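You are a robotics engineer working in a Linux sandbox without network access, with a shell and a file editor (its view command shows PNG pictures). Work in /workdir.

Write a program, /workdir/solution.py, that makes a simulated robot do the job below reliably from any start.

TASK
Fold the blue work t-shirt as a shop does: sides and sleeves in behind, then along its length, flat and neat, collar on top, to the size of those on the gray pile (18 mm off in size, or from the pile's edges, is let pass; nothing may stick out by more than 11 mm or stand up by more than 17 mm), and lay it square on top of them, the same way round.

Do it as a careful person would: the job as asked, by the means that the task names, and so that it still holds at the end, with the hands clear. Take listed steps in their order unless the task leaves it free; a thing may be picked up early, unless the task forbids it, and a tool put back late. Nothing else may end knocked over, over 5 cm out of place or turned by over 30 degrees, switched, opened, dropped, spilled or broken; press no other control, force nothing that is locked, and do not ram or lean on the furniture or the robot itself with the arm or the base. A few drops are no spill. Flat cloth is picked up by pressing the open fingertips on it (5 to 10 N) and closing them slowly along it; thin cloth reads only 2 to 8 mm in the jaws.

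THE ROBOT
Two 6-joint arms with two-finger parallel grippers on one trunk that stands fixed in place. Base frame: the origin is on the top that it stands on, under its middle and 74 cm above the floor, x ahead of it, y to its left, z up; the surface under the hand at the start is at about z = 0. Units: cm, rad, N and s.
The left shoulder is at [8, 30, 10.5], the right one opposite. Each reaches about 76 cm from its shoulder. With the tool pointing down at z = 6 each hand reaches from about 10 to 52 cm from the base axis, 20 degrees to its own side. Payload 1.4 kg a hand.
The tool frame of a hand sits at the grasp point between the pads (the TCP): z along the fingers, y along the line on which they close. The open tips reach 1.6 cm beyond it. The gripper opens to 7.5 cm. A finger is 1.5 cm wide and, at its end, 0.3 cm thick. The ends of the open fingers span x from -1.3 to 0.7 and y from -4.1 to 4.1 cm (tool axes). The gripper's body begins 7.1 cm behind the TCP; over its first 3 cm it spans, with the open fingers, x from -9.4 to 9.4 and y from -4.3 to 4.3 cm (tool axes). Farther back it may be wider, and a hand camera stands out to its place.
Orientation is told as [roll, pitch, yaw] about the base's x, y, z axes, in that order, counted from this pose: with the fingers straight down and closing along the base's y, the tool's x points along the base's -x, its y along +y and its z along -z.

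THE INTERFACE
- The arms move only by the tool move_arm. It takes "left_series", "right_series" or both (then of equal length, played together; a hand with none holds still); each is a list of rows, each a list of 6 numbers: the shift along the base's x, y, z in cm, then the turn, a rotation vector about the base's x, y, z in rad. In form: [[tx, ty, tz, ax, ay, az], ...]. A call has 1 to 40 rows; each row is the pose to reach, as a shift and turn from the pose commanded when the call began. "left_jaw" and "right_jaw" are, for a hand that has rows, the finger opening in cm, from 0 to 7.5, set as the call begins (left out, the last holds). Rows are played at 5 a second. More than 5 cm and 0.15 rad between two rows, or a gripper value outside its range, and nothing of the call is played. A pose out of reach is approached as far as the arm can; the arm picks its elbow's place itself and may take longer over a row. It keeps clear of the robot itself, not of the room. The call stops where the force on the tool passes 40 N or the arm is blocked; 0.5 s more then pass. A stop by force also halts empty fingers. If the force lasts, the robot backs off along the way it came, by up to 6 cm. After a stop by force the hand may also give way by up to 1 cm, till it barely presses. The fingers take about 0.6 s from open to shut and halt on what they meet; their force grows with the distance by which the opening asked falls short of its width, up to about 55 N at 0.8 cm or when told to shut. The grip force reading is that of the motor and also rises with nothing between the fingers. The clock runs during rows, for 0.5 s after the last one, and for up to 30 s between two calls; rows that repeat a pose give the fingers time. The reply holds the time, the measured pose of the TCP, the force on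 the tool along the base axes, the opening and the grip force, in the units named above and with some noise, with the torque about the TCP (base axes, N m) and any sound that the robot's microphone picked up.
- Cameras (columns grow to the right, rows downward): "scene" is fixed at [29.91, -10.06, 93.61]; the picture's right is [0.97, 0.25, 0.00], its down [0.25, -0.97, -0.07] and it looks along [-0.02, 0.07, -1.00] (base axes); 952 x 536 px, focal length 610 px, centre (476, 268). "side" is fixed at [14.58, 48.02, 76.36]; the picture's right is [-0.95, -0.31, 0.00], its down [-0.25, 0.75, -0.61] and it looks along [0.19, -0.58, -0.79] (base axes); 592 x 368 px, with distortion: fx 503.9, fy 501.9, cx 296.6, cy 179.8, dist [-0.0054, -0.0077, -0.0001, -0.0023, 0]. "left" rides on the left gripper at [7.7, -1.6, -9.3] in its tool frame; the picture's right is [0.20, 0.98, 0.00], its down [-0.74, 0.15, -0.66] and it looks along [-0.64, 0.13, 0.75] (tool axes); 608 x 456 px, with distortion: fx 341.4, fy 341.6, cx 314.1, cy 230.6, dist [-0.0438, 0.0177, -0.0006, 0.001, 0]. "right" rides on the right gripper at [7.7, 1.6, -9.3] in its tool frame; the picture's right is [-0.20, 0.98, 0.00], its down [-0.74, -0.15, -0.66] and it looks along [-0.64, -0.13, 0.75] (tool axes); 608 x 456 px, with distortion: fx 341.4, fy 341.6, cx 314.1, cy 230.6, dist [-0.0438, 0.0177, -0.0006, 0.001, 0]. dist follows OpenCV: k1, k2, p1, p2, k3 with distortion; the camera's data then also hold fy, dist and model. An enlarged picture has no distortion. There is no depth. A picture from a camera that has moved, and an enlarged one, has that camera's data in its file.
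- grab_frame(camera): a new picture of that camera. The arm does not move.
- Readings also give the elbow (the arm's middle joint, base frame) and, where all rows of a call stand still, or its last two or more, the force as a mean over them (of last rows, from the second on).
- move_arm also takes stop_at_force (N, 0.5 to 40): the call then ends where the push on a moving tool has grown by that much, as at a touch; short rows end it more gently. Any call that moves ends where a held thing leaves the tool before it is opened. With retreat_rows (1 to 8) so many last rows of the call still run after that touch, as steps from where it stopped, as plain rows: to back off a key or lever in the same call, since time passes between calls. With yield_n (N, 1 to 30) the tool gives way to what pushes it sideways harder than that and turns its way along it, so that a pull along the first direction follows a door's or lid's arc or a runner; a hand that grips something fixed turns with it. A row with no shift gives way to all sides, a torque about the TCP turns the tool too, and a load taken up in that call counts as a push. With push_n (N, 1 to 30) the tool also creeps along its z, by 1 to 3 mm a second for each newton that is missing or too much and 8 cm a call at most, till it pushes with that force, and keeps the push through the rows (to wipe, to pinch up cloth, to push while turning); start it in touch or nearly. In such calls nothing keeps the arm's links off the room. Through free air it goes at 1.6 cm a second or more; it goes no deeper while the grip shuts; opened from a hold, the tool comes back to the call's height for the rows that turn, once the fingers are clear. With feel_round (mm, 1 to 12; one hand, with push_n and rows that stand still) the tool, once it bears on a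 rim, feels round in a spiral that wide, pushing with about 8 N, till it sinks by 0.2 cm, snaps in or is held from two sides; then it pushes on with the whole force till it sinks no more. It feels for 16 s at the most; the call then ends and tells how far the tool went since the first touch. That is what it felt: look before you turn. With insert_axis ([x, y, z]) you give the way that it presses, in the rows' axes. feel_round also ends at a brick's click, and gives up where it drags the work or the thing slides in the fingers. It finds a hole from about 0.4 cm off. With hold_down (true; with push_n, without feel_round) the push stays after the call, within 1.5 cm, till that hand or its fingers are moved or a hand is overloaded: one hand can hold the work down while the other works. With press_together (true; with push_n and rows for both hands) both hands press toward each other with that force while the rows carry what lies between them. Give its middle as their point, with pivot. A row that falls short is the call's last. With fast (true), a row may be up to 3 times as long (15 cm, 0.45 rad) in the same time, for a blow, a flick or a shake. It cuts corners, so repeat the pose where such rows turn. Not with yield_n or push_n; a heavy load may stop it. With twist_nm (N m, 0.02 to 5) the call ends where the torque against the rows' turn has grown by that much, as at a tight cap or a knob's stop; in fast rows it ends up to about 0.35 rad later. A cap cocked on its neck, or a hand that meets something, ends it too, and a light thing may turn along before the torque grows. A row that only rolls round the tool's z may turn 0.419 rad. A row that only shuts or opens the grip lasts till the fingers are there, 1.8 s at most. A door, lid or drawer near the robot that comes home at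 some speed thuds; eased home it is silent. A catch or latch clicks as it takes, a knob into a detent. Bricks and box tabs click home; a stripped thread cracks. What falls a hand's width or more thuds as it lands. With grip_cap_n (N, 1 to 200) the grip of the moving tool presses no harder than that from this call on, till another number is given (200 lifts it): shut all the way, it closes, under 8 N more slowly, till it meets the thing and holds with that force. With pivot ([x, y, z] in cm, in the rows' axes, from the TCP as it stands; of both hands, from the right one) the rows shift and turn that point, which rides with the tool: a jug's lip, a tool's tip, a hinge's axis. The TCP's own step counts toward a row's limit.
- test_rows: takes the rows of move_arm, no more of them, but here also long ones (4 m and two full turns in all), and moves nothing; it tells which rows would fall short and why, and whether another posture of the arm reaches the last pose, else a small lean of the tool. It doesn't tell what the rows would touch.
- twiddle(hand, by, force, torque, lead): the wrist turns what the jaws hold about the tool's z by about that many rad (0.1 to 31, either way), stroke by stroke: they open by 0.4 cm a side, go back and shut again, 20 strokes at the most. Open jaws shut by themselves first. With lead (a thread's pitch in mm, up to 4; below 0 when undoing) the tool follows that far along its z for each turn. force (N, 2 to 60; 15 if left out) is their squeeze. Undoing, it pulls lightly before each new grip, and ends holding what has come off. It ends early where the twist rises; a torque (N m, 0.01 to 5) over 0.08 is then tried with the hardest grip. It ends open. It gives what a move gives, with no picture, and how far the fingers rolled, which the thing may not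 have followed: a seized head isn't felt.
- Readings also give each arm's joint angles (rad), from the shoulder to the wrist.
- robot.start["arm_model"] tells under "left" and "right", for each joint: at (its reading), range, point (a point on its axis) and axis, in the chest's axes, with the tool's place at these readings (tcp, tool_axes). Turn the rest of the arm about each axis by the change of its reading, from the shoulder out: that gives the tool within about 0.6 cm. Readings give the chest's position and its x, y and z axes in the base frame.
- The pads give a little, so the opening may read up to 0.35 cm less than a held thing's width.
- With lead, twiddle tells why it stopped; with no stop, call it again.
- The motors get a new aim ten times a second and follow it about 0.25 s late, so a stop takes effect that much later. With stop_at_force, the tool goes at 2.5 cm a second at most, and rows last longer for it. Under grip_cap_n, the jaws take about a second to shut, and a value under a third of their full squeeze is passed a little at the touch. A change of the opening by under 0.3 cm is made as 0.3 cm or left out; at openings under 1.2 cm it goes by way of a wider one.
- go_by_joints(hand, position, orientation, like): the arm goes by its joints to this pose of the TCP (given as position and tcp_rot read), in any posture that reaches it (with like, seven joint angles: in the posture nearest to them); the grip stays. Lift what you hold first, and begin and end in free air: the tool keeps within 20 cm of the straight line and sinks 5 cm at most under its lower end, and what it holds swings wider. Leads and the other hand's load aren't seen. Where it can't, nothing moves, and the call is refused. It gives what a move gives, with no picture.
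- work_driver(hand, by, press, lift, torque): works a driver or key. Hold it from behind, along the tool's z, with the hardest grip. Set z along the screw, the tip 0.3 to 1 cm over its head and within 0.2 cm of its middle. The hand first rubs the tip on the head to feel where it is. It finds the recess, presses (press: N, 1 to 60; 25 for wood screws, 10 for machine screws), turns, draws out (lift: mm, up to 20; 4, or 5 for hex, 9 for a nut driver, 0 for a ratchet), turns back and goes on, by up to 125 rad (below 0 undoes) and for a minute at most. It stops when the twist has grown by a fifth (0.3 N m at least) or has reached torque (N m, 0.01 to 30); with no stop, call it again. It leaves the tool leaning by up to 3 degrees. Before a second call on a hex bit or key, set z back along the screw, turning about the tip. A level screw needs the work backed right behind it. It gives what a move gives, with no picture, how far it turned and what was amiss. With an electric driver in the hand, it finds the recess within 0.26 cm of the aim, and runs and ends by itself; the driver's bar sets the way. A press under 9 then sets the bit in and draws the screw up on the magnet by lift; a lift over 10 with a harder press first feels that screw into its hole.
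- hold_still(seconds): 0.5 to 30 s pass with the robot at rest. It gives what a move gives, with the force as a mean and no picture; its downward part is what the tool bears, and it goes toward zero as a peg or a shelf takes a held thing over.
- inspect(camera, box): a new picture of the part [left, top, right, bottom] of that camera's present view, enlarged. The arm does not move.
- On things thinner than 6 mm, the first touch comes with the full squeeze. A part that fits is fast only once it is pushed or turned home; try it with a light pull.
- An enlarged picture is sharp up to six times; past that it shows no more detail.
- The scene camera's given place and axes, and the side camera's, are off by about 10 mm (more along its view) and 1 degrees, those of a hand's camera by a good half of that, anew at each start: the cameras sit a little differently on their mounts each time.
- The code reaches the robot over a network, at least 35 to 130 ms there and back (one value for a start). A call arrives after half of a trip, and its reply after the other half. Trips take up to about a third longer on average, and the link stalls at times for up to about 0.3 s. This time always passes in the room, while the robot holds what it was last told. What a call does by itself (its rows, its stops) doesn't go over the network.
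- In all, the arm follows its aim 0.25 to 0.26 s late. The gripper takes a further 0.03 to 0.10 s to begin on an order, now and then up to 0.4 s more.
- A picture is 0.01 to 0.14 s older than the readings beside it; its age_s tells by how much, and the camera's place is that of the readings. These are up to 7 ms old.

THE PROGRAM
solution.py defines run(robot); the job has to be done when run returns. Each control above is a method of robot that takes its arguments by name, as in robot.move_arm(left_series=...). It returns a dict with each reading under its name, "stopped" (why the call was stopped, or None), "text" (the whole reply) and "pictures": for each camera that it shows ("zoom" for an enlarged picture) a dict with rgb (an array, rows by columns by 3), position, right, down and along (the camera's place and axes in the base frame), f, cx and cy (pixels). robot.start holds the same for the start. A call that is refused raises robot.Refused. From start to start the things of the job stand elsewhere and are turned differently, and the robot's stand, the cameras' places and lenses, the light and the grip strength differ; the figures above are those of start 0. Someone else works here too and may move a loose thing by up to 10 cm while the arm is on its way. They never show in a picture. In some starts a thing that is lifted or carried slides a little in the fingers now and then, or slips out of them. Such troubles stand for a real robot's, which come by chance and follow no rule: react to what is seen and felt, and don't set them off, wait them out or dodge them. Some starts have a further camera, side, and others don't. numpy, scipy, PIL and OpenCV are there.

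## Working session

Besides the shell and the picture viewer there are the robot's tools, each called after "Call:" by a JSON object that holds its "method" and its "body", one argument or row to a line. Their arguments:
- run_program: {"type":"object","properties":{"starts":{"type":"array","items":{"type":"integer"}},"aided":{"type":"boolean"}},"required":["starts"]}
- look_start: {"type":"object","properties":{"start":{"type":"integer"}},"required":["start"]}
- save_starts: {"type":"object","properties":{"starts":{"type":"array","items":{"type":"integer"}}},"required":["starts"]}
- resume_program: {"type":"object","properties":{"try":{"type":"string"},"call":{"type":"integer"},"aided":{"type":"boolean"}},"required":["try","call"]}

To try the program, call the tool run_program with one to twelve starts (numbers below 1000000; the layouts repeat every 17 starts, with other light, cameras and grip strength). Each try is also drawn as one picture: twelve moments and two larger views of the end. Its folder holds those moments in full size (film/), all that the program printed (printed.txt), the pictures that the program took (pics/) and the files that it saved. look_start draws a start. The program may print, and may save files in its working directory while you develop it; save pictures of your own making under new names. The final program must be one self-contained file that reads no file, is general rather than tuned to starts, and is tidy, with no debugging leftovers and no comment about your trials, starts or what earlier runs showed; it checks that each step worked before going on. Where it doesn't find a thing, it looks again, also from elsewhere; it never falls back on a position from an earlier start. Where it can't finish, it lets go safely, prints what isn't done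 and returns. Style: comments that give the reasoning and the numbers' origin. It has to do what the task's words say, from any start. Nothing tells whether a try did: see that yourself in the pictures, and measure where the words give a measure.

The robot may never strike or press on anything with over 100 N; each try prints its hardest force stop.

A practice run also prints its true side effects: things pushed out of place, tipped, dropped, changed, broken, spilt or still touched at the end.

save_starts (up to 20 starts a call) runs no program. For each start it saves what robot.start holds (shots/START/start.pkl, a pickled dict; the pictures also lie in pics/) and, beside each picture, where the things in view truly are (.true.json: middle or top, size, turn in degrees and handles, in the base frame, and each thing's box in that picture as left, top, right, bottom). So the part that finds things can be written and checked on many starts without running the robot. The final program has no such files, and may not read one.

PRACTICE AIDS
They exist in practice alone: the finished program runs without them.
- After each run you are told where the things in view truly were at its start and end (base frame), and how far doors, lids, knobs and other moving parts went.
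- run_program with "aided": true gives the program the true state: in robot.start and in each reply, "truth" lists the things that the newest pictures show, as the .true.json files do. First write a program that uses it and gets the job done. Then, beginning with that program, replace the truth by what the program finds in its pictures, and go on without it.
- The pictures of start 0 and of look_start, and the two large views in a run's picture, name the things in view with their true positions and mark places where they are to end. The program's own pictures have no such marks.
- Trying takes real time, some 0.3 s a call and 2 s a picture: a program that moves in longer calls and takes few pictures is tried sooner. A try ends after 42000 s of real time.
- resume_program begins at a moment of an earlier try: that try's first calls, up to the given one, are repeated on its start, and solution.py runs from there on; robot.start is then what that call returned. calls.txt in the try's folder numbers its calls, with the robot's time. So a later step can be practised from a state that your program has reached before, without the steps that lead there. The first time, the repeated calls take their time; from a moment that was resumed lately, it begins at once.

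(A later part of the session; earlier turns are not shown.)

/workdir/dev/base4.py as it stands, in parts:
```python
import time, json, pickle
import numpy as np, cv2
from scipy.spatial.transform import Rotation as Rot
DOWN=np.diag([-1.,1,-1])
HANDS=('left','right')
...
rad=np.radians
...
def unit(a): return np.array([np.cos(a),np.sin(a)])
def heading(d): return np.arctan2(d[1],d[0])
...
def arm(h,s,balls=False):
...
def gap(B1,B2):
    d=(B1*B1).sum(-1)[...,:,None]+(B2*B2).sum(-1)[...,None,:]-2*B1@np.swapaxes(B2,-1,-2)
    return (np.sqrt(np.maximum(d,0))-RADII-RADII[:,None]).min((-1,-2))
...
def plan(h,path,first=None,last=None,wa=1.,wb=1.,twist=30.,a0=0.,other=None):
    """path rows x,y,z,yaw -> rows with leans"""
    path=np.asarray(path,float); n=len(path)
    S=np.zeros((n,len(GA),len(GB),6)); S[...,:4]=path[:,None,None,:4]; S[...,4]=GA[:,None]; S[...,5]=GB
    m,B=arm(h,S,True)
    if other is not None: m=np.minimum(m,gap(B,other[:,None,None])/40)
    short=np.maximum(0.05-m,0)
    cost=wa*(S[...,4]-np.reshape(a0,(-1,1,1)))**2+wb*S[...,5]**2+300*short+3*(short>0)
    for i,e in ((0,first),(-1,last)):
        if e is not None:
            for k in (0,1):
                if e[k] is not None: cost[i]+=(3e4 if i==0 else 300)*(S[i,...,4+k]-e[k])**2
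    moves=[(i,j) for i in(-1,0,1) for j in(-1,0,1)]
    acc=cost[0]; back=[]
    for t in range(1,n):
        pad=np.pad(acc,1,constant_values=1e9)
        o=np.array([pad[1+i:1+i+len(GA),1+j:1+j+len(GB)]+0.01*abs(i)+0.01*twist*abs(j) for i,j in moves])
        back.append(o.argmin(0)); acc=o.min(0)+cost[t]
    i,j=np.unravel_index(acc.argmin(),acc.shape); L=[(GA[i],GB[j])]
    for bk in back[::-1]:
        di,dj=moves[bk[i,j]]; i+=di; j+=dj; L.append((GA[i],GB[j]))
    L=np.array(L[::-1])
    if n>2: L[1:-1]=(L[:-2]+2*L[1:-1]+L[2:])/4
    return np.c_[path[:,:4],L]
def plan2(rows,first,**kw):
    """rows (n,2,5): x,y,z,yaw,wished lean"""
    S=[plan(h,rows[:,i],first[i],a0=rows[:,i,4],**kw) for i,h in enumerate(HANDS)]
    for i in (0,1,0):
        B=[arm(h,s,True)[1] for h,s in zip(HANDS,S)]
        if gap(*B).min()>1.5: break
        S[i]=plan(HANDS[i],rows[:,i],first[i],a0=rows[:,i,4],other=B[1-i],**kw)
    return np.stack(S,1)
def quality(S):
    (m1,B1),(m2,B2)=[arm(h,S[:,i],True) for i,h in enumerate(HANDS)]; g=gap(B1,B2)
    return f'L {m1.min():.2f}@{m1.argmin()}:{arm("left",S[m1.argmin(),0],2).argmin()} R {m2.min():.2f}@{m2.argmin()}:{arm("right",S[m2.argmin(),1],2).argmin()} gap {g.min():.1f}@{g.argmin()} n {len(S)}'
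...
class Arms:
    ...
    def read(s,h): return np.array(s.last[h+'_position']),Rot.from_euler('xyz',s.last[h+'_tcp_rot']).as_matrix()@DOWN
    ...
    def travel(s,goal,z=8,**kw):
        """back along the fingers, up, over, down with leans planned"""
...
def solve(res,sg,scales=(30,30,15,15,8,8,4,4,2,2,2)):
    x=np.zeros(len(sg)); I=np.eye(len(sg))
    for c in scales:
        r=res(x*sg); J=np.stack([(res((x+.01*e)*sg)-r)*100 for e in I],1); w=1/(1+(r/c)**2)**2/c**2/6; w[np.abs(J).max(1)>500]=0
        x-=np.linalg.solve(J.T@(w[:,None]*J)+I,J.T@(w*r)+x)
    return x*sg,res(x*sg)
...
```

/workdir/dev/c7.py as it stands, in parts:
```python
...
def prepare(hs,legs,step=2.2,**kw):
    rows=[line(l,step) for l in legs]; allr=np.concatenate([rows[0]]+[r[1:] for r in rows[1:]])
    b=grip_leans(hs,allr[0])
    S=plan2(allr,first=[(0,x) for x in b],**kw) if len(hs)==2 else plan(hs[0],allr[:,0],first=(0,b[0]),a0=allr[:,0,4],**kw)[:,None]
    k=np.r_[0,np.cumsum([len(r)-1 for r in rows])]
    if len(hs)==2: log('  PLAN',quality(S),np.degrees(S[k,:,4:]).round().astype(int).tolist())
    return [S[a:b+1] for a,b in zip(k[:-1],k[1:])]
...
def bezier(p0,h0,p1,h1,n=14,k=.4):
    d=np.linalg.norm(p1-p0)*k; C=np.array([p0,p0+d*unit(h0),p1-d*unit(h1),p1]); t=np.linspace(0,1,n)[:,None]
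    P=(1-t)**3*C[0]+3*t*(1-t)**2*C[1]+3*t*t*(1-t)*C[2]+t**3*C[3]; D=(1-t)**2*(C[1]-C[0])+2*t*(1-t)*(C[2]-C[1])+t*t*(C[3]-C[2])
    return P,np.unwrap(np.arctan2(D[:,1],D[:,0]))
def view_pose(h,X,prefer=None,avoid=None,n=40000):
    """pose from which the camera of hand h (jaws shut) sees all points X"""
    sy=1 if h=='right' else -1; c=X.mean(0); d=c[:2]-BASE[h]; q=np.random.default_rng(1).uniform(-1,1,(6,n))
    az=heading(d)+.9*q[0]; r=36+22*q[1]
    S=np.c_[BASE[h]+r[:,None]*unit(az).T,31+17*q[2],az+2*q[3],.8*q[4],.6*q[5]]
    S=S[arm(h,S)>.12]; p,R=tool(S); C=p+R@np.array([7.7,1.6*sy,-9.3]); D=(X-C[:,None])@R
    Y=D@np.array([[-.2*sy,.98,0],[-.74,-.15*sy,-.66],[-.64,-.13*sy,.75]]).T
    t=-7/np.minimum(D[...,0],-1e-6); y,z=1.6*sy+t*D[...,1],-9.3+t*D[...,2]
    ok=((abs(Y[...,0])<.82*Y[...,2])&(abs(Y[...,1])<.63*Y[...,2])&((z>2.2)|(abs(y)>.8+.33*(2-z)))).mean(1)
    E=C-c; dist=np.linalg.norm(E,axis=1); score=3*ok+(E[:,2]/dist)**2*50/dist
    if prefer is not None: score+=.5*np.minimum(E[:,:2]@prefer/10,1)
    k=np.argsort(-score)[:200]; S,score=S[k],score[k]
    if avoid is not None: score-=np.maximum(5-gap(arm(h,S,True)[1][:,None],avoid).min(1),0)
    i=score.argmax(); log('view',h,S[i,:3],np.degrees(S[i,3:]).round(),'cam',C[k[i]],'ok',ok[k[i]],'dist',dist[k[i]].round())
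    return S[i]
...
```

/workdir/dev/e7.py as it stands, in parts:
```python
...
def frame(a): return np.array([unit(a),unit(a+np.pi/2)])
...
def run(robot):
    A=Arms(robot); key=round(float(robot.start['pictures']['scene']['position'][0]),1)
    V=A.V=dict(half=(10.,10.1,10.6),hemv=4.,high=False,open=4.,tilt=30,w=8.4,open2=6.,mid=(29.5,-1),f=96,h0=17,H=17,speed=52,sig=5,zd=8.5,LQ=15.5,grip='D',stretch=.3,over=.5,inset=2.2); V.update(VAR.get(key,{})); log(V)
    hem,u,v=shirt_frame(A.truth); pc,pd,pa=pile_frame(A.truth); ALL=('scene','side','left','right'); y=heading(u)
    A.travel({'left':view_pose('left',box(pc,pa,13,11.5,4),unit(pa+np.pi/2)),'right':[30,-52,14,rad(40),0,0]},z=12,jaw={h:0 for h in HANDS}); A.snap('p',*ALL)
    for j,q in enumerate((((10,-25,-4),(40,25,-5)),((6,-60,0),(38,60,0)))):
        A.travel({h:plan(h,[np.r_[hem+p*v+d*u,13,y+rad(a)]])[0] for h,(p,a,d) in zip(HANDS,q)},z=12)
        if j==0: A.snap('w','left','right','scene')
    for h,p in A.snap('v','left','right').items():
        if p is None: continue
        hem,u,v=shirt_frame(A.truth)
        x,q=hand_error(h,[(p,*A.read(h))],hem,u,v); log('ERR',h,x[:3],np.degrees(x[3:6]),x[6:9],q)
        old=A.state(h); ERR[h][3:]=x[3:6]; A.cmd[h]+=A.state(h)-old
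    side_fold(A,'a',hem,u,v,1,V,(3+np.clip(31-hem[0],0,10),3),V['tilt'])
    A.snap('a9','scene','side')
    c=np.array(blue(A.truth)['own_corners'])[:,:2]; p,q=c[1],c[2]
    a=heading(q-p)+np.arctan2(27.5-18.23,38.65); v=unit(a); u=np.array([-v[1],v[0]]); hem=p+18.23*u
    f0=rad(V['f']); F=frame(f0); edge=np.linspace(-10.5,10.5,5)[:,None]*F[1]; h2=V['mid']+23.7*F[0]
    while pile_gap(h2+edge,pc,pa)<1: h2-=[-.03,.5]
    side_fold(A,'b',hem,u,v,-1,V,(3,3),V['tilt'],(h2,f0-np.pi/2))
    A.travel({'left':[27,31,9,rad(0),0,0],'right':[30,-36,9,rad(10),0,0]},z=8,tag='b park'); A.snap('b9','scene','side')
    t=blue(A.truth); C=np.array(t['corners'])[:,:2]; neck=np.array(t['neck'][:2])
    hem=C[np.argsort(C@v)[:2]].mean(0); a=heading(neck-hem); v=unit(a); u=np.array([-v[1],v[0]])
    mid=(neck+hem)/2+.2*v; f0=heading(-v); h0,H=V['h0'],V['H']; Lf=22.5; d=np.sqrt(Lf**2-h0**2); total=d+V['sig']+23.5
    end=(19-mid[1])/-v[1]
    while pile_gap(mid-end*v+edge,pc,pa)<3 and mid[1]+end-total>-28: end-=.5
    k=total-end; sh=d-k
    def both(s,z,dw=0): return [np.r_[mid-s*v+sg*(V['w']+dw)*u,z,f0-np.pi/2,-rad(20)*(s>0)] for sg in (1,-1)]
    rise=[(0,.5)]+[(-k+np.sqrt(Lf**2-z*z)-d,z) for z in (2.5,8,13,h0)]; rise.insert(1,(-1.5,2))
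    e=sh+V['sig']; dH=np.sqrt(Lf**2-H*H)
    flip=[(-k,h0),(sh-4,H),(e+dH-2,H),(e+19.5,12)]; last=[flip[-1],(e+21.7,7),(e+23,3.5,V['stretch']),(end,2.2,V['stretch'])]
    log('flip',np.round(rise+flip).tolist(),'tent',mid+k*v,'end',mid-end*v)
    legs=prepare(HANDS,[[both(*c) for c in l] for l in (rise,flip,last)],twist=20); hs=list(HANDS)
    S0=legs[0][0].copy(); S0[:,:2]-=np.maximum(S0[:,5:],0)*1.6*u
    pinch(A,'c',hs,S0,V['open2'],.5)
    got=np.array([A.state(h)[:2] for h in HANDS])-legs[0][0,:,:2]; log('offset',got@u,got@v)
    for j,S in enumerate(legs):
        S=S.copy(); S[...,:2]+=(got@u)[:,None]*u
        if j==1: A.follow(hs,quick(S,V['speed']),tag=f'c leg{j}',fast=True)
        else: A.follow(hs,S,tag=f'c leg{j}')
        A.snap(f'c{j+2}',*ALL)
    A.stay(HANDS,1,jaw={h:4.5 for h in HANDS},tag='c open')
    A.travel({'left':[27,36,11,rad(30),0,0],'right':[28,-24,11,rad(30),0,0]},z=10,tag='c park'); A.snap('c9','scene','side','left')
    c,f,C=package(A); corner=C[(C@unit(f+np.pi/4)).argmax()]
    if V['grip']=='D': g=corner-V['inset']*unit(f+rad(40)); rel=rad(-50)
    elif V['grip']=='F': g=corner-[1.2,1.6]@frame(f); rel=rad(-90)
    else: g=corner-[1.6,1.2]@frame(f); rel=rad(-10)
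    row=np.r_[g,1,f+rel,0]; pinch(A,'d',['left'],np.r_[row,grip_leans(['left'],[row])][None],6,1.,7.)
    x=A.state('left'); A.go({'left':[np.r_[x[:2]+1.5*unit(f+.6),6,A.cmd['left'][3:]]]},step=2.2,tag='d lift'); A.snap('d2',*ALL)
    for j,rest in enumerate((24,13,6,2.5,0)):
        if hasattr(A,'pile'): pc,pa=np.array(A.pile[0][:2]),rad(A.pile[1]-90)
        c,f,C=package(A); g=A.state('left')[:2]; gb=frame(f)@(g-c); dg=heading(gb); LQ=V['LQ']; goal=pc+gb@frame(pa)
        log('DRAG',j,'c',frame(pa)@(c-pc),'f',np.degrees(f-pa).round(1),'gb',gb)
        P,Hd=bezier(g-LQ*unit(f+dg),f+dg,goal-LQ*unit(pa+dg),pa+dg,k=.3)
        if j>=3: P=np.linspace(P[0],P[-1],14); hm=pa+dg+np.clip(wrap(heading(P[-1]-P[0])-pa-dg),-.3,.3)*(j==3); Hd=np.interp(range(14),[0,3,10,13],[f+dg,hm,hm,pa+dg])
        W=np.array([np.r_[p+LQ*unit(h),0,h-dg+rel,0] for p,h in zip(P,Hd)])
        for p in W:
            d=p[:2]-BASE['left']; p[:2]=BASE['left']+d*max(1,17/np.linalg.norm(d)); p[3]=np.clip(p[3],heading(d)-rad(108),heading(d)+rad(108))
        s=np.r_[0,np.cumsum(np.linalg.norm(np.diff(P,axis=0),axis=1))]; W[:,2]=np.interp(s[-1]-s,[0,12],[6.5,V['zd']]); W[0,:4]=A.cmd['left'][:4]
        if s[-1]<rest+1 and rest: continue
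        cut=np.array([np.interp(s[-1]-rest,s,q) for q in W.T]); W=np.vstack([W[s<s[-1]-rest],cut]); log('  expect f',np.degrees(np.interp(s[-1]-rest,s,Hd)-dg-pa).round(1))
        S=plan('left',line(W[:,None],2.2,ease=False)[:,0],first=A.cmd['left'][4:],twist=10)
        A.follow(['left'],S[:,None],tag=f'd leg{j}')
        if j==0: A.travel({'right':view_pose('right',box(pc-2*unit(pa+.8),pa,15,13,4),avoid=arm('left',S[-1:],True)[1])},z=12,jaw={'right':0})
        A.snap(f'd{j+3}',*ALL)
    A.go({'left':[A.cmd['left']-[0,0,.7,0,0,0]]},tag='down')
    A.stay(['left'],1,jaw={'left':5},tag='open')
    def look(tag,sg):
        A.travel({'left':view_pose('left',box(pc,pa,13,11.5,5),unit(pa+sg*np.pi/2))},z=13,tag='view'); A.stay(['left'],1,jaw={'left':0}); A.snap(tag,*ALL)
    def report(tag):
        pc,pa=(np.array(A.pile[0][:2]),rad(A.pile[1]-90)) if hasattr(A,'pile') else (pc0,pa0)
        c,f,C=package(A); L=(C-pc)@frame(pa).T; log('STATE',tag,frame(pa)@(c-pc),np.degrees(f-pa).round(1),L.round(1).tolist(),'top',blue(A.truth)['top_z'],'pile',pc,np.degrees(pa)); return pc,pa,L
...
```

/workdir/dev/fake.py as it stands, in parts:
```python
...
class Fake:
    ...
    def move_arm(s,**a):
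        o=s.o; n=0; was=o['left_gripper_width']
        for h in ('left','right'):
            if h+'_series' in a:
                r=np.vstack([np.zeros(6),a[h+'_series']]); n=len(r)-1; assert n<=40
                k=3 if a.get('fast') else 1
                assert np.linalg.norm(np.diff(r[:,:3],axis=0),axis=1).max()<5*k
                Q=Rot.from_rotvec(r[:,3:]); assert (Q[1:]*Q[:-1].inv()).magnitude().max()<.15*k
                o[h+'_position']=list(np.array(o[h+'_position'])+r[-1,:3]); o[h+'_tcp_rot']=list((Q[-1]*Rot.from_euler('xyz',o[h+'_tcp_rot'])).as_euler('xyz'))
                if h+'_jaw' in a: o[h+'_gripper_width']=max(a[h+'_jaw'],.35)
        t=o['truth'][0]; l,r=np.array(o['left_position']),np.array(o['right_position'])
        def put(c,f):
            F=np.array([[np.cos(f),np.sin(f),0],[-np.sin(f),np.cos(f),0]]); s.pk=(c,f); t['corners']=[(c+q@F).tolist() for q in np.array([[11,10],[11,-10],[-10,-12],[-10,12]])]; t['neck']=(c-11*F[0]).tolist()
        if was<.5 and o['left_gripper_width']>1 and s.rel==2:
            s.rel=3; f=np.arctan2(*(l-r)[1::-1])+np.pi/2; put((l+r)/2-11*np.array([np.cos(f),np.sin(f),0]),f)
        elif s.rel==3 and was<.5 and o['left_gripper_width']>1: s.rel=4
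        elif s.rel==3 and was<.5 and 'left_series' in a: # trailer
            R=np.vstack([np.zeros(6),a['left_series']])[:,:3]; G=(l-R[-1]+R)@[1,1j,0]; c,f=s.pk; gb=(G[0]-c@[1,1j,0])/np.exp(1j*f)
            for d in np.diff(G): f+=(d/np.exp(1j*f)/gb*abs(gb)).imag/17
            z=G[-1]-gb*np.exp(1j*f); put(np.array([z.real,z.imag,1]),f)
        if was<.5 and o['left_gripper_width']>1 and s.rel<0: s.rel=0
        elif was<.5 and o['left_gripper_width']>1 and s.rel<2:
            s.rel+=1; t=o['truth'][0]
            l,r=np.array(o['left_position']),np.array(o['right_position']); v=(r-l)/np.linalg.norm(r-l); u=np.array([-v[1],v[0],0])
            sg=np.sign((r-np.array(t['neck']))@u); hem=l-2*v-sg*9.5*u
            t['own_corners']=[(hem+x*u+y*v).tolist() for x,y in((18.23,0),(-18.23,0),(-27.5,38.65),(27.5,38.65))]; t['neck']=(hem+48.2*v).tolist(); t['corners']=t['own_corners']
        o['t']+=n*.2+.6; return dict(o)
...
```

```bash
cd /workdir; python3 - <<'E'
s=open('dev/base4.py').read()
s=s.replace("other[:,None,None])/40)","other[:,None,None])/16)").replace("if gap(*B).min()>1.5: break","if gap(*B).min()>.7: break")
open('dev/base4.py','w').write(s)
s=open('dev/e7.py').read()
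s=s.replace("-rad(20)*(s>0)] for sg in (1,-1)]","-rad(15)*(s>0)] for sg in ((1,-1) if V['f']>85 else (-1,1))]")
s=s.replace("h2-=[-.03,.5]","h2-=[0,.5]")
s=s.replace("P,Hd=bezier(g-LQ*unit(f+dg),f+dg,goal-LQ*unit(pa+dg),pa+dg,k=.3)\n","P,Hd=bezier(g-LQ*unit(f+dg),f+dg,goal-(LQ+5)*unit(pa+dg),pa+dg,k=.33,n=13); P=np.vstack([P,goal-LQ*unit(pa+dg)]); Hd=np.r_[Hd,pa+dg]\n        if j==5 and abs(f-pa)<rad(3): break\n")
s=s.replace("(24,13,6,2.5,0))","(24,12,5,2,0,0))").replace("if s[-1]<rest+1 and rest: continue","if s[-1]<rest+.5 and rest: continue")
s=s.replace("        W=np.array([np.r_[p+LQ*unit(h),0,h-dg+rel,0]","        if j==5: P=np.linspace(P[0],P[0]+.05*unit(f+dg),14); Hd=np.linspace(f,pa,14)+dg\n        W=np.array([np.r_[p+LQ*unit(h),0,h-dg+rel,0]")
s=s.replace("end=(19-mid[1])/-v[1]","end=((19 if V['f']>85 else 15)-mid[1])/-v[1]")
open('dev/e7.py','w').write(s)
E
cat > /tmp/mk.py <<'E'
import sys; sys.path.insert(0,'/workdir/dev'); from mk import mk
P=dict(pats=(5,-5)); N=dict(f=73,mid=(31,-9))
mk(['base4.py','c7.py','e7.py'],{
0:dict(P,**N),
1:dict(h0=16,H=15,grip='F'),
2:dict(h0=19,H=17,zd=7.5,**P),
3:dict(N,h0=19,H=18,sig=3,mid=(32,-9)),
6:dict(N,h0=19,H=16,sig=4,grip='F',mid=(32,-9),**P),
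7:dict(h0=16,H=15,sig=8,inset=2.8,over=1.),
8:dict(h0=17,H=17,speed=68,grip='S',stretch=.6,**P),
10:dict(N,h0=18,H=18,speed=40,grip='S',zd=7.5,over=1.),
11:dict(h0=18,H=14,speed=60,sig=7,open2=5.,mid=(29.5,-5),**P),
14:dict(N,h0=16,H=17,speed=60,grip='F',zd=9.5,open2=7.,over=1.),
15:dict(N,w=7.8,stretch=.5,zd=7.5,sig=7,**P),
16:dict(h0=18,H=16,sig=7,half=(10.4,10.,10.4),w=8.8,inset=1.8),
})
E
python3 /tmp/mk.py; timeout 550 python3 dev/fake.py 0 1 2 3 6 7 8 10 11 14 15 16 2>&1 | sed 's/flip.*tent/tent/' | cut -c1-60; for n in 0 1 6 7 16 15; do grep -E "PLAN" /tmp/f$n/log.txt | tail -1| cut -c1-210; done; grep -E "DRAG|expect" /tmp/f10/log.txt /tmp/f7/log.txt;  grep -A1 slide /tmp/f0/log.txt /tmp/f6/log.txt
```

```text
[0, 1, 2, 3, 6, 7, 8, 10, 11, 14, 15, 16]
0 t 168 cpu 3.4 
    tent [ 23.76 -26.16] end [37. 15.] 
    !! d above L -0.22@45:5 R 0.22@0:3 gap 16.6@45 n 46 
    !! d touch L -0.22@0:5 R 0.22@0:3 gap 16.7@0 n 3 
    !! d press L -0.22@0:5 R 0.22@0:3 gap 17.2@0 n 1 
    !! d close L -0.22@0:5 R 0.22@0:3 gap 17.2@0 n 1 
    !! d lift L -0.21@0:5 R 0.22@0:3 gap 15.1@3 n 4 
    !! d leg1 L -0.04@0:5 R 0.22@0:3 gap 12.2@1 n 19 
    STATE 0 [20.45 -7.12] 12.7 [[29.2, 5.1], [33.6, -14.4], 
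1 t 114 cpu 2.2 
    tent [ 30.03 -25.14] end [26.05 19.  ] 
    STATE 0 [-0.05  0.06] -0.4 [[11.2, 10.0], [11.1, -10.0],
2 t 132 cpu 2.7 
    tent [ 29.65 -21.39] end [26. 19.] 
    STATE 0 [-0.17 -0.05] -0.3 [[11.1, 9.9], [11.0, -10.1], 
3 t 136 cpu 2.9 
    tent [ 26.16 -26.78] end [37.06 10.2 ] 
    !! d above L -0.04@37:5 R 0.22@0:3 gap 10.1@36 n 38 
    !! d touch L -0.04@0:5 R 0.22@0:3 gap 11.0@0 n 3 
    !! d press L -0.04@0:5 R 0.22@0:3 gap 11.9@0 n 1 
    !! d close L -0.04@0:5 R 0.22@0:3 gap 11.9@0 n 1 
    !! d lift L -0.03@0:5 R 0.22@0:3 gap 9.4@3 n 4 
    STATE 0 [14.73 -7.99] 8.6 [[24.3, 3.6], [27.3, -16.2], [
6 t 180 cpu 3.3 
    tent [ 26.92 -27.68] end [38.26 10.21] 
    !! d above L -0.91@58:5 R 0.22@0:3 gap 21.3@58 n 59 
    !! d touch L -0.91@0:5 R 0.22@0:3 gap 21.4@1 n 3 
    !! d press L -0.91@0:5 R 0.22@0:3 gap 21.6@0 n 1 
    !! d close L -0.91@0:5 R 0.22@0:3 gap 21.6@0 n 1 
    !! d lift L -0.90@0:5 R 0.22@0:3 gap 19.3@3 n 4 
    !! d leg1 L -0.82@0:5 R 0.22@0:3 gap 2.9@10 n 27 
    STATE 0 [26.54 -1.46] 16.8 [[34.4, 11.3], [40.1, -7.8], 
7 t 115 cpu 2.5 
    tent [ 30.3  -28.13] end [26.05 19.  ] 
    STATE 0 [-0.06  0.06] -0.4 [[11.2, 10.0], [11.1, -10.0],
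8 t 134 cpu 2.7 
    tent [ 29.94 -24.06] end [26.05 19.  ] 
    STATE 0 [-0.27 -0.06] -1.4 [[11.2, 9.7], [10.7, -10.3], 
10 t 126 cpu 2.2 
    tent [ 24.14 -24.98] end [37. 15.] 
    STATE 0 [ 3.73 -3.21] 1.5 [[14.7, 7.1], [15.2, -12.9], [
11 t 133 cpu 2.8 
    tent [ 29.8  -24.81] end [25.67 19.  ] 
    STATE 0 [-0.14 -0.1 ] -0.1 [[11.1, 9.9], [11.0, -10.1], 
14 t 128 cpu 2.7 
    tent [ 23.43 -27.19] end [37. 15.] 
    !! d above L -1.08@59:5 R 0.22@0:3 gap 25.2@59 n 60 
    !! d touch L -1.08@0:5 R 0.22@0:3 gap 25.5@0 n 3 
    !! d press L -1.08@0:5 R 0.22@0:3 gap 26.5@0 n 1 
    !! d close L -1.08@0:5 R 0.22@0:3 gap 26.5@0 n 1 
    !! d lift L -1.08@0:5 R 0.22@0:3 gap 23.3@3 n 4 
    !! d leg1 L -0.98@0:5 R 0.22@0:3 gap 7.7@11 n 38 
    STATE 0 [-1.81  2.5 ] -1.0 [[9.6, 12.3], [9.2, -7.7], [-
15 t 140 cpu 2.6 
    tent [ 23.14 -28.06] end [37. 15.] 
    !! d above L -0.22@45:5 R 0.22@0:3 gap 15.7@34 n 46 
    !! d touch L -0.22@0:5 R 0.22@0:3 gap 16.7@0 n 3 
    !! d press L -0.22@0:5 R 0.22@0:3 gap 17.2@0 n 1 
    !! d close L -0.22@0:5 R 0.22@0:3 gap 17.2@0 n 1 
    !! d lift L -0.21@0:5 R 0.22@0:3 gap 15.1@3 n 4 
    !! d leg1 L -0.08@0:5 R 0.22@0:3 gap 11.6@1 n 39 
    STATE 0 [-0.73  0.8 ] -0.3 [[10.5, 10.7], [10.4, -9.3], 
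16 t 113 cpu 2.0 
    tent [ 30.24 -24.76] end [25.64 19.  ] 
    STATE 0 [-0.07  0.08] -0.5 [[11.2, 10.0], [11.0, -10.0],
  PLAN L 0.10@14:0 R 0.06@16:3 gap 0.8@40 n 43 [[[0, 6], [0, -12]], [[-24, 36], [0, 6]], [[-38, 6], [24, 12]], [[-42, 6], [18, 12]]]
  PLAN L 0.08@34:3 R 0.05@16:3 gap 0.8@5 n 45 [[[0, 0], [0, 30]], [[-54, 0], [0, 6]], [[-28, -8], [6, 12]], [[-48, 0], [0, 12]]]
  PLAN L 0.10@36:8 R 0.07@32:0 gap 0.8@36 n 40 [[[0, 6], [0, -12]], [[-33, 38], [2, 12]], [[-30, 36], [12, 18]], [[-24, 36], [12, 18]]]
  PLAN L 0.08@38:3 R 0.06@20:3 gap 0.8@5 n 49 [[[0, 0], [0, 30]], [[-60, 0], [0, 9]], [[-28, -8], [6, 12]], [[-48, 0], [0, 12]]]
  PLAN L 0.08@17:0 R 0.07@19:3 gap 1.0@43 n 46 [[[0, 0], [0, 24]], [[-54, 0], [-4, 16]], [[-18, -6], [6, 12]], [[-42, 0], [0, 12]]]
  PLAN L 0.05@15:0 R 0.06@18:3 gap 0.9@22 n 45 [[[0, 6], [0, -18]], [[-30, 42], [0, 6]], [[-36, 12], [24, 12]], [[-42, 12], [18, 12]]]
/tmp/f10/log.txt:DRAG 0 c [ 10.08 -11.24] f -91.3 gb [9.6 8.8]
/tmp/f10/log.txt:DRAG 1 c [ 10.08 -11.24] f -91.3 gb [9.6 8.8]
/tmp/f10/log.txt:  expect f -241.4
/tmp/f10/log.txt:DRAG 2 c [-2.69 -5.23] f 132.4 gb [9.6 8.8]
/tmp/f10/log.txt:  expect f 0.0
/tmp/f10/log.txt:DRAG 3 c [ 0.54 -6.44] f 23.1 gb [9.6 8.8]
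/tmp/f10/log.txt:  expect f 17.2
/tmp/f10/log.txt:DRAG 4 c [ 1.96 -2.51] f 27.7 gb [9.6 8.8]
/tmp/f10/log.txt:  expect f 0.0
/tmp/f10/log.txt:DRAG 5 c [ 2.9  -2.56] f 16.7 gb [9.68 8.96]
/tmp/f10/log.txt:  expect f 0.0
/tmp/f7/log.txt:DRAG 0 c [-27.34 -23.92] f 79.3 gb [9.06 8.2 ]
/tmp/f7/log.txt:  expect f -2.4
/tmp/f7/log.txt:DRAG 1 c [-18.45 -15.18] f 2.3 gb [9.06 8.2 ]
/tmp/f7/log.txt:  expect f -4.9
/tmp/f7/log.txt:DRAG 2 c [-8.99 -7.95] f -5.2 gb [9.06 8.2 ]
/tmp/f7/log.txt:  expect f 0.0
/tmp/f7/log.txt:DRAG 3 c [-3.91 -3.4 ] f -0.5 gb [9.19 8.32]
/tmp/f7/log.txt:  expect f -1.4
/tmp/f7/log.txt:DRAG 4 c [-1.61 -1.46] f -1.5 gb [9.33 8.43]
/tmp/f7/log.txt:  expect f 0.0
/tmp/f7/log.txt:DRAG 5 c [-0.06  0.06] f -0.4 gb [9.32 8.43]
/tmp/f0/log.txt:slide [[  3.95   3.08]
/tmp/f0/log.txt- [-16.33   4.29]]
--
/tmp/f6/log.txt:slide [[  4.42  18.68]
/tmp/f6/log.txt- [-13.19  20.32]]
```

```bash
cd /workdir; python3 - <<'E'
s=open('dev/base4.py').read()
a=s.index('def plan2('); b=s.index('def quality')
s=s[:a]+'''def lean2(rows,twist=8.):
    """rows (n,2,5) -> states; both arms' leans together"""
    n=len(rows); S=np.concatenate([rows,0*rows[...,:1]],-1); wish=S[...,4:].copy().ravel()
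    def short(S):
        M=[arm(h,S[...,i,:],2) for i,h in enumerate(HANDS)]; (m1,B1),(m2,B2)=[arm(h,S[...,i,:],True) for i,h in enumerate(HANDS)]
        M=np.concatenate(M+[[m1,m2,gap(B1,B2)/15]]); return np.moveaxis(.2*np.logaddexp(0,(.04-M)/.02),0,-1)
    w=np.tile([.3,.6,.3,.6],(n,1)); w[0]=[1e4,3,1e4,3]; D=np.diff(np.eye(n),axis=0); Q=np.kron(D.T@D,np.diag([3,3*twist,3,3*twist])); w=w.ravel()
    dS=np.zeros((5,1,2,6)); dS[1:,0,:,4:]=.01*np.eye(4).reshape(4,2,2)
    for lim in np.geomspace(.25,.01,30):
        r=short(S+dS); J=np.moveaxis((r[1:]-r[0])/.01,0,-1); x=S[...,4:].ravel()
        g=np.einsum('nki,nk->ni',J,r[0]).ravel()+w*(x-wish)+Q@x
        Hs=Q+np.diag(w+.3)+block_diag(*(2*np.swapaxes(J,1,2)@J))
        S[...,4:]-=np.clip(np.linalg.solve(Hs,g),-lim,lim).reshape(n,2,2)
    return S
'''+s[a:]
s=s.replace("import numpy as np, cv2\n","import numpy as np, cv2\nfrom scipy.linalg import block_diag\n")
open('dev/base4.py','w').write(s)
s=open('dev/c7.py').read()
s=s.replace("    S=plan2(allr,first","    if kw.pop('joint',0): S=lean2(allr)\n    else: S=plan2(allr,first")
open('dev/c7.py','w').write(s)
s=open('dev/e7.py').read()
s=s.replace("twist=20)","joint=1)")
open('dev/e7.py','w').write(s)
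s=open('dev/fake.py').read()
s=s.replace("f=np.arctan2(*(l-r)[1::-1])+np.pi/2;","f=(np.arctan2(*(l-r)[1::-1])+np.pi/2)%np.pi;")
open('dev/fake.py','w').write(s)
E
python3 /tmp/mk.py; timeout 550 python3 dev/fake.py 0 1 2 3 6 7 8 10 11 14 15 16 2>&1 | grep -v flip | cut -c1-60; for n in 0 3 6 10 15 1 7 11 16; do grep -E "PLAN" /tmp/f$n/log.txt | tail -1| cut -c1-210; done; grep -E "DRAG|expect" /tmp/f10/log.txt /tmp/f6/log.txt
```

```text
[0, 1, 2, 3, 6, 7, 8, 10, 11, 14, 15, 16]
0 t 135 cpu 2.4 
    STATE 0 [-0.03 -0.23] 0.7 [[11.0, 9.9], [11.3, -10.1], [
1 t 114 cpu 2.1 
    !! c above L -0.12@9:3 R 0.23@9:3 gap 0.6@8 n 10 
    !! c touch L -0.04@0:3 R 0.23@0:3 gap 0.7@0 n 3 
    STATE 0 [-0.05  0.06] -0.4 [[11.2, 10.0], [11.1, -10.0],
2 t 133 cpu 2.3 
    !! c above L -0.14@9:3 R 0.23@9:3 gap 0.5@8 n 10 
    !! c touch L -0.05@0:3 R 0.23@0:3 gap 0.7@0 n 3 
    STATE 0 [-0.17 -0.05] -0.3 [[11.1, 9.9], [11.0, -10.1], 
3 t 123 cpu 2.3 
    STATE 0 [ 0.05 -0.31] 1.2 [[11.0, 9.9], [11.5, -10.1], [
6 t 136 cpu 2.4 
    STATE 0 [ 0.41 -0.46] 2.7 [[11.1, 10.1], [12.1, -9.9], [
7 t 116 cpu 2.0 
    !! c above L -0.12@9:3 R 0.23@9:3 gap 0.6@8 n 10 
    !! c touch L -0.04@0:3 R 0.23@0:3 gap 0.7@2 n 3 
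    !! c leg0 L -0.10@17:0 R 0.05@17:3 gap 0.8@5 n 18 
    STATE 0 [-0.06  0.06] -0.4 [[11.2, 10.0], [11.1, -10.0],
8 t 135 cpu 2.6 
    !! c above L -0.12@9:3 R 0.23@9:3 gap 0.6@8 n 10 
    !! c touch L -0.04@0:3 R 0.23@0:3 gap 0.8@0 n 3 
    STATE 0 [-0.28 -0.06] -1.5 [[11.2, 9.7], [10.7, -10.3], 
10 t 110 cpu 1.5 
    STATE 0 [ 0.19 -0.41] 1.4 [[11.1, 9.9], [11.6, -10.1], [
11 t 132 cpu 2.5 
    !! c above L -0.16@9:3 R 0.28@9:6 gap 0.6@9 n 10 
    !! c touch L -0.14@0:3 R 0.28@0:6 gap 0.6@0 n 3 
    STATE 0 [-0.14 -0.1 ] -0.1 [[11.1, 9.9], [11.0, -10.1], 
14 t 114 cpu 2.0 
    STATE 0 [-0.05 -0.19] 0.7 [[11.0, 10.0], [11.3, -10.0], 
15 t 129 cpu 2.1 
    STATE 0 [-0.08 -0.16] 0.3 [[11.1, 9.9], [11.2, -10.1], [
16 t 113 cpu 1.9 
    !! c above L -0.10@11:3 R 0.24@11:3 gap -0.0@9 n 12 
    !! c touch L -0.02@0:3 R 0.24@0:3 gap 0.9@2 n 3 
    !! c leg0 L -0.06@14:0 R 0.04@16:3 gap 0.8@5 n 17 
    STATE 0 [-0.07  0.08] -0.5 [[11.2, 10.0], [11.0, -10.0],
  PLAN L 0.08@14:0 R 0.05@14:3 gap 0.7@10 n 43 [[[0, 5], [0, -11]], [[-32, 5], [20, 0]], [[-28, 2], [26, 1]], [[-29, 2], [24, 1]]]
  PLAN L 0.02@18:0 R 0.05@14:3 gap 0.7@9 n 41 [[[0, 6], [0, -10]], [[-34, 12], [22, 5]], [[-30, 4], [22, 0]], [[-30, 3], [19, -1]]]
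  PLAN L 0.07@13:0 R 0.05@13:3 gap 0.5@19 n 40 [[[0, 5], [0, -11]], [[-40, 6], [20, 6]], [[-29, 2], [24, 0]], [[-30, 2], [21, 0]]]
  PLAN L 0.06@17:0 R 0.05@14:3 gap 0.7@10 n 43 [[[0, 5], [0, -11]], [[-31, 6], [23, 1]], [[-28, 2], [26, 1]], [[-29, 2], [24, 1]]]
  PLAN L 0.01@19:0 R 0.05@15:3 gap 0.6@6 n 45 [[[0, 6], [0, -14]], [[-32, 12], [20, 1]], [[-30, 2], [25, 1]], [[-31, 1], [23, 2]]]
  PLAN L 0.05@0:3 R 0.06@16:3 gap 0.5@0 n 45 [[[0, -7], [0, 9]], [[-53, -1], [4, 6]], [[-18, -9], [7, 6]], [[-18, -9], [2, 5]]]
  PLAN L -0.13@20:0 R 0.06@18:3 gap 0.5@30 n 49 [[[0, -7], [0, 9]], [[-54, -1], [2, 7]], [[-18, -9], [7, 6]], [[-18, -9], [1, 6]]]
  PLAN L 0.03@0:3 R 0.05@15:3 gap 0.2@0 n 44 [[[0, 0], [0, 18]], [[-53, 0], [5, 12]], [[-17, -9], [7, 6]], [[-18, -9], [1, 5]]]
  PLAN L -0.06@15:0 R 0.05@17:3 gap 0.7@0 n 46 [[[0, -7], [0, 6]], [[-50, 1], [5, 12]], [[-17, -7], [7, 6]], [[-17, -6], [1, 5]]]
/tmp/f10/log.txt:DRAG 0 c [  8.32 -31.49] f 88.5 gb [9.6 8.8]
/tmp/f10/log.txt:  expect f 88.5
/tmp/f10/log.txt:DRAG 1 c [ -2.61 -19.67] f 86.6 gb [9.6 8.8]
/tmp/f10/log.txt:  expect f 62.8
/tmp/f10/log.txt:DRAG 2 c [-7.21 -9.17] f 63.4 gb [9.6 8.8]
/tmp/f10/log.txt:  expect f 0.0
/tmp/f10/log.txt:DRAG 3 c [-3.03 -4.05] f 4.1 gb [9.6 8.8]
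/tmp/f10/log.txt:  expect f 12.7
/tmp/f10/log.txt:DRAG 4 c [-1.63 -1.23] f 12.3 gb [9.6 8.8]
/tmp/f10/log.txt:  expect f 0.0
/tmp/f10/log.txt:DRAG 5 c [ 0.19 -0.41] f 1.4 gb [9.64 8.97]
/tmp/f6/log.txt:DRAG 0 c [  3.7  -20.91] f 89.1 gb [10.   8.4]
/tmp/f6/log.txt:  expect f 95.3
/tmp/f6/log.txt:DRAG 1 c [  0.69 -18.19] f 94.9 gb [10.   8.4]
/tmp/f6/log.txt:  expect f 82.0
/tmp/f6/log.txt:DRAG 2 c [-6.75 -9.05] f 82.2 gb [10.   8.4]
/tmp/f6/log.txt:  expect f -0.0
/tmp/f6/log.txt:DRAG 3 c [-2.91 -4.2 ] f 5.9 gb [10.   8.4]
/tmp/f6/log.txt:  expect f 17.2
/tmp/f6/log.txt:DRAG 4 c [-1.68 -1.17] f 16.8 gb [10.   8.4]
/tmp/f6/log.txt:  expect f 0.0
/tmp/f6/log.txt:DRAG 5 c [ 0.41 -0.46] f 2.7 gb [10.   8.4]
```

```bash
cd /workdir; python3 - <<'E'
s=open('dev/base4.py').read()
s=s.replace("    dS=np.zeros((5,1,2,6)); dS[1:,0,:,4:]=.01*np.eye(4).reshape(4,2,2)","    dS=np.zeros((5,n,2,6)); dS[1:,:,:,4:]=.01*np.eye(4).reshape(4,1,2,2); dS[:,0,:,2]=3")
open('dev/base4.py','w').write(s)
s=open('dev/e7.py').read()
s=s.replace("    else: g=corner-[1.6,1.2]@frame(f); rel=rad(-10)","    else:\n        e=heading(corner-C[(C@unit(f+np.pi*.75)).argmax()]); g=corner-[V['grip']-.6,V['inset']-.3]@frame(e); rel=rad(-8 if V['f']<85 else -25)")
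s=s.replace("    k=total-end;","    end=max(end,total-mid[1]-(25.5 if V['f']>85 else 29)); k=total-end;")
s=s.replace("np.interp(s[-1]-s,[0,12],[6.5,V['zd']])","np.interp(s[-1]-s,[0,10],[6.5,V['zd']])")
open('dev/e7.py','w').write(s)
E
cat > /tmp/mk.py <<'E'
import sys; sys.path.insert(0,'/workdir/dev'); from mk import mk
P=dict(pats=(5,-5)); N=dict(f=73,mid=(31,-9))
mk(['base4.py','c7.py','e7.py'],{
0:dict(P,grip=5.5,LQ=14.5,zd=9,**N),
1:dict(h0=16,H=15,grip='F'),
2:dict(h0=19,H=17,zd=7.5,**P),
3:dict(N,h0=19,H=18,sig=3,mid=(32,-9),grip=10.5,LQ=13.5,zd=11),
6:dict(N,h0=19,H=16,sig=4,grip=5.5,LQ=14.5,mid=(32,-9),**P),
7:dict(h0=17,H=15,sig=7,inset=2.8,over=1.),
8:dict(h0=17,H=17,speed=68,grip=2.5,stretch=.6,**P),
10:dict(N,h0=18,H=18,speed=40,grip=8,LQ=14,zd=9.5,over=1.),
11:dict(h0=18,H=14,speed=60,sig=7,open2=5.,mid=(29.5,-4),**P),
14:dict(N,h0=16,H=17,speed=60,grip='F',zd=8,open2=7.,over=1.),
15:dict(N,w=7.8,stretch=.5,zd=7.5,sig=7,**P),
16:dict(h0=18,H=16,sig=7,half=(10.4,10.,10.4),w=8.8,inset=1.8),
})
E
python3 /tmp/mk.py; timeout 550 python3 dev/fake.py 0 1 2 3 6 7 8 10 11 14 15 16 2>&1 | grep -v flip | cut -c1-50; for n in 1 11 16; do grep -E "PLAN" /tmp/f$n/log.txt | tail -1| cut -c1-210; done; grep -E "DRAG" /tmp/f3/log.txt /tmp/f6/log.txt; grep -h -A1 "d above" /tmp/f{0,3,6,8,10}/log.txt | grep left | cut -c1-60
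```

```text
[0, 1, 2, 3, 6, 7, 8, 10, 11, 14, 15, 16]
0 t 137 cpu 2.7 
    STATE 0 [0.12 0.01] 1.8 [[11.0, 10.4], [11.6, 
1 t 113 cpu 2.0 
    STATE 0 [-0.05  0.06] -0.4 [[11.2, 10.0], [11.
2 t 133 cpu 2.3 
    !! c leg0 L -0.08@14:0 R 0.04@15:3 gap 1.1@0 n
    STATE 0 [-0.17 -0.05] -0.3 [[11.1, 9.9], [11.0
3 t 121 cpu 2.0 
    STATE 0 [ 0.06 -0.01] 0.4 [[11.2, 10.1], [11.3
6 t 140 cpu 2.6 
    STATE 0 [ 1.25 -0.76] 0.8 [[12.3, 9.4], [12.6,
7 t 115 cpu 2.0 
    !! c leg0 L -0.12@14:0 R 0.04@16:3 gap 1.1@0 n
    STATE 0 [-0.06  0.07] -0.4 [[11.2, 10.0], [11.
8 t 133 cpu 2.6 
    STATE 0 [-0.09  0.1 ] -0.6 [[11.2, 10.0], [11.
10 t 109 cpu 1.7 
    STATE 0 [ 0.39 -0.15] 2.5 [[11.1, 10.3], [12.0
11 t 133 cpu 2.5 
    !! c leg0 L -0.17@15:0 R 0.04@15:3 gap 1.3@0 n
    STATE 0 [-0.14 -0.1 ] -0.1 [[11.1, 9.9], [11.0
14 t 114 cpu 2.0 
    STATE 0 [-0.05 -0.19] 0.7 [[11.0, 10.0], [11.3
15 t 129 cpu 2.1 
    STATE 0 [-0.08 -0.16] 0.3 [[11.1, 9.9], [11.2,
16 t 113 cpu 1.8 
    !! c leg0 L -0.08@14:0 R 0.04@16:3 gap 1.1@0 n
    STATE 0 [-0.08  0.08] -0.5 [[11.2, 10.0], [11.
  PLAN L 0.07@16:0 R 0.06@16:3 gap 0.3@0 n 45 [[[0, -3], [0, 15]], [[-53, -1], [4, 6]], [[-18, -9], [7, 6]], [[-18, -9], [2, 5]]]
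  PLAN L -0.18@15:0 R 0.05@15:3 gap 0.1@0 n 44 [[[0, 2], [0, 22]], [[-51, -7], [5, 12]], [[-17, -9], [7, 6]], [[-18, -8], [1, 5]]]
  PLAN L -0.08@15:0 R 0.05@17:3 gap 0.4@0 n 46 [[[0, -3], [0, 11]], [[-50, 1], [5, 12]], [[-17, -7], [7, 6]], [[-17, -6], [1, 5]]]
/tmp/f3/log.txt:DRAG 0 c [ -4.53 -25.5 ] f 79.3 gb [1.16 9.05]
/tmp/f3/log.txt:DRAG 1 c [ -4.53 -25.5 ] f 79.3 gb [1.16 9.05]
/tmp/f3/log.txt:DRAG 2 c [ -0.16 -12.22] f 6.0 gb [1.22 9.22]
/tmp/f3/log.txt:DRAG 3 c [-0.41 -4.81] f 1.2 gb [1.16 9.05]
/tmp/f3/log.txt:DRAG 4 c [-0.48 -1.96] f 3.1 gb [1.16 9.05]
/tmp/f3/log.txt:DRAG 5 c [ 0.06 -0.01] f 0.4 gb [1.16 9.05]
/tmp/f6/log.txt:DRAG 0 c [  3.6  -21.09] f 87.9 gb [6.14 8.57]
/tmp/f6/log.txt:DRAG 1 c [  1.21 -19.42] f 88.6 gb [6.14 8.57]
/tmp/f6/log.txt:DRAG 2 c [ -6.48 -10.41] f 72.1 gb [6.14 8.57]
/tmp/f6/log.txt:DRAG 3 c [-1.52 -4.9 ] f 8.8 gb [6.14 8.57]
/tmp/f6/log.txt:DRAG 4 c [-1.34 -1.46] f 17.7 gb [6.14 8.57]
/tmp/f6/log.txt:DRAG 5 c [ 0.8  -0.52] f 5.2 gb [6.14 8.57]
     left [27.06 13.75  4.  ] [59. -0.  0.] err [-0. -0.  0.
     left [24.95  4.23  4.  ] [61. -0.  0.] err [0. 0. 0.] [
     left [28.37  8.77  4.  ] [61. -0.  0.] err [0. 0. 0.] [
     left [17.88 16.18  4.  ] [72.  0.  0.] err [0. 0. 0.] [
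     left [25.87 11.55  4.  ] [59.  0.  0.] err [-0.  0. -0.
```

```bash
cd /workdir; sed -i 's/mid=(29.5,-1),f=96/mid=(28.3,-1),f=94/' dev/e7.py; sed -i 's/mid=(29.5,-4)/mid=(28.3,-4)/' /tmp/mk.py; python3 - <<'E'
s=open('/workdir/dev/e7.py').read()
s=s.replace("        if j==0: A.travel({'right':view_pose","        if j<=1 and A.cmd['right'][2]<12: A.travel({'right':view_pose")
open('/workdir/dev/e7.py','w').write(s)
E
python3 /tmp/mk.py; timeout 550 python3 dev/fake.py 1 2 3 6 7 8 11 16 2>&1 | grep -v -E "flip|STATE" | cut -c1-70; grep -h "view right" /tmp/f{0,1,2,3,6,7,8,10,11,14,15,16}/log.txt | cut -c1-100
```

```text
[0, 1, 2, 3, 6, 7, 8, 10, 11, 14, 15, 16]
1 t 114 cpu 2.5 
2 t 133 cpu 2.6 
3 t 125 cpu 2.2 
6 t 140 cpu 2.8 
7 t 115 cpu 2.2 
    !! c leg0 L -0.07@16:0 R 0.03@16:3 gap 1.1@0 n 17 
    !! c leg1 L -0.09@0:0 R 0.05@0:3 gap 1.1@2 n 6 
8 t 133 cpu 2.8 
    !! c leg1 L -0.05@0:0 R 0.05@0:3 gap 1.1@1 n 5 
11 t 133 cpu 2.6 
    !! c leg0 L -0.00@14:0 R 0.00@14:6 gap 1.2@0 n 15 
    !! c leg1 L -0.02@0:0 R 0.04@0:3 gap 1.2@4 n 5 
16 t 113 cpu 1.9 
view right [19.37  4.55 25.17] [-26.  30. -27.] cam [15.35  0.77 37.52] ok 1.0 dist 56.0
view right [27.32  6.25 20.06] [-12.  40. -33.] cam [25.28 -0.83 31.39] ok 1.0 dist 52.0
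view right [35.36 10.02 25.05] [ 80. -38.  29.] cam [28.39 -1.   28.64] ok 1.0 dist 48.0
view right [15.67  7.73 25.03] [51. 24. 34.] cam [ 8.13 -2.3  30.09] ok 1.0 dist 49.0
view right [ 6.15  4.42 38.14] [24. 43. 25.] cam [-3.08 -3.42 44.14] ok 1.0 dist 61.0
view right [27.59  6.09 20.06] [-13.  40. -33.] cam [25.5  -0.98 31.39] ok 1.0 dist 52.0
view right [33.05 11.61 25.05] [ 83. -38.  29.] cam [26.71  0.22 28.64] ok 1.0 dist 49.0
view right [15.73  5.74 25.17] [-20.  30. -27.] cam [12.12  1.58 37.52] ok 1.0 dist 54.0
view right [19.9   4.34 25.17] [-27.  30. -27.] cam [15.83  0.63 37.52] ok 1.0 dist 57.0
view right [33.46 11.35 25.05] [ 82. -38.  29.] cam [27.01  0.01 28.64] ok 1.0 dist 50.0
view right [14.98 12.79 26.5 ] [-23.  38.  -9.] cam [ 7.21  9.25 36.98] ok 1.0 dist 60.0
view right [26.75  6.59 20.06] [-11.  40. -33.] cam [24.82 -0.53 31.39] ok 1.0 dist 53.0
```

```bash
cd /workdir; python3 - <<'E'
s=open('/workdir/dev/c7.py').read()
s=s.replace("    if prefer is not None:","    score-=5*((C[:,0]<20)&(abs(C[:,1])<20))\n    if prefer is not None:")
open('/workdir/dev/c7.py','w').write(s)
E
python3 /tmp/mk.py; timeout 550 python3 dev/fake.py 0 1 2 3 6 7 8 10 11 14 15 16 2>&1 | grep -v -E "flip|STATE" | cut -c1-70; grep -h "view right" /tmp/f{0,3,6,10,11,15}/log.txt | cut -c1-100; grep -h "view left" /tmp/f{3,6,10}/log.txt | cut -c1-100
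```

```text
[0, 1, 2, 3, 6, 7, 8, 10, 11, 14, 15, 16]
0 t 136 cpu 2.7 
1 t 114 cpu 2.1 
2 t 133 cpu 2.2 
3 t 129 cpu 2.1 
6 t 143 cpu 2.7 
7 t 115 cpu 2.0 
    !! c leg0 L -0.07@16:0 R 0.03@16:3 gap 1.1@0 n 17 
    !! c leg1 L -0.09@0:0 R 0.05@0:3 gap 1.1@2 n 6 
8 t 133 cpu 2.6 
    !! c leg1 L -0.05@0:0 R 0.05@0:3 gap 1.1@1 n 5 
10 t 112 cpu 1.6 
11 t 133 cpu 2.5 
    !! c leg0 L -0.00@14:0 R 0.00@14:6 gap 1.2@0 n 15 
    !! c leg1 L -0.02@0:0 R 0.04@0:3 gap 1.2@4 n 5 
14 t 114 cpu 1.9 
15 t 130 cpu 2.1 
16 t 113 cpu 1.9 
view right [24.65 10.89 23.59] [74. 28. 34.] cam [21.93 -1.38 28.57] ok 1.0 dist 49.0
view right [ 47.46 -12.29  30.26] [116. -40.  26.] cam [ 47.58 -25.22  34.22] ok 1.0 dist 58.0
view right [ 46.41 -10.02  30.26] [119. -40.  26.] cam [ 47.25 -22.92  34.22] ok 1.0 dist 55.0
view right [40.92  1.63 30.54] [112. -39.  29.] cam [ 40.72 -11.4   34.15] ok 1.0 dist 58.0
view right [33.67 11.21 25.05] [ 82. -38.  29.] cam [27.16 -0.09 28.64] ok 1.0 dist 47.0
view right [33.29 11.46 25.05] [ 83. -38.  29.] cam [26.88  0.1  28.64] ok 1.0 dist 52.0
view left [41.   24.5  14.92] [-105.   14.   -4.] cam [38.6  32.4  25.64] ok 0.5555555555555556 dist
view left [46.4  15.45 16.43] [-93.  33.  34.] cam [43.06 28.15 19.65] ok 0.2222222222222222 dist 15
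view left [34.92 23.56 14.66] [ 90. -18. -31.] cam [32.33 22.58 27.89] ok 0.7777777777777778 dist 25
view left [37.13 21.68 14.8 ] [-115.   21.    3.] cam [35.88 31.36 24.16] ok 0.5555555555555556 dist
view left [34.51 21.29 15.23] [-121.    4.   -4.] cam [36.02 28.45 26.6 ] ok 0.5555555555555556 dist
view left [38.84 23.39 14.12] [ 83. -18.  -9.] cam [35.79 17.82 26.06] ok 0.5555555555555556 dist 22
view left [34.51 21.29 15.23] [-121.    4.   -4.] cam [36.02 28.45 26.6 ] ok 0.5555555555555556 dist
view left [45.83 37.14 15.76] [-32.  14.  26.] cam [34.2  40.78 21.61] ok 0.3333333333333333 dist 18
view left [45.83 37.14 15.76] [-32.  14.  26.] cam [34.2  40.78 21.61] ok 0.3333333333333333 dist 17
view left [47.22 35.43 14.87] [-26.  41.  31.] cam [34.09 36.53 17.9 ] ok 0.1111111111111111 dist 13
```

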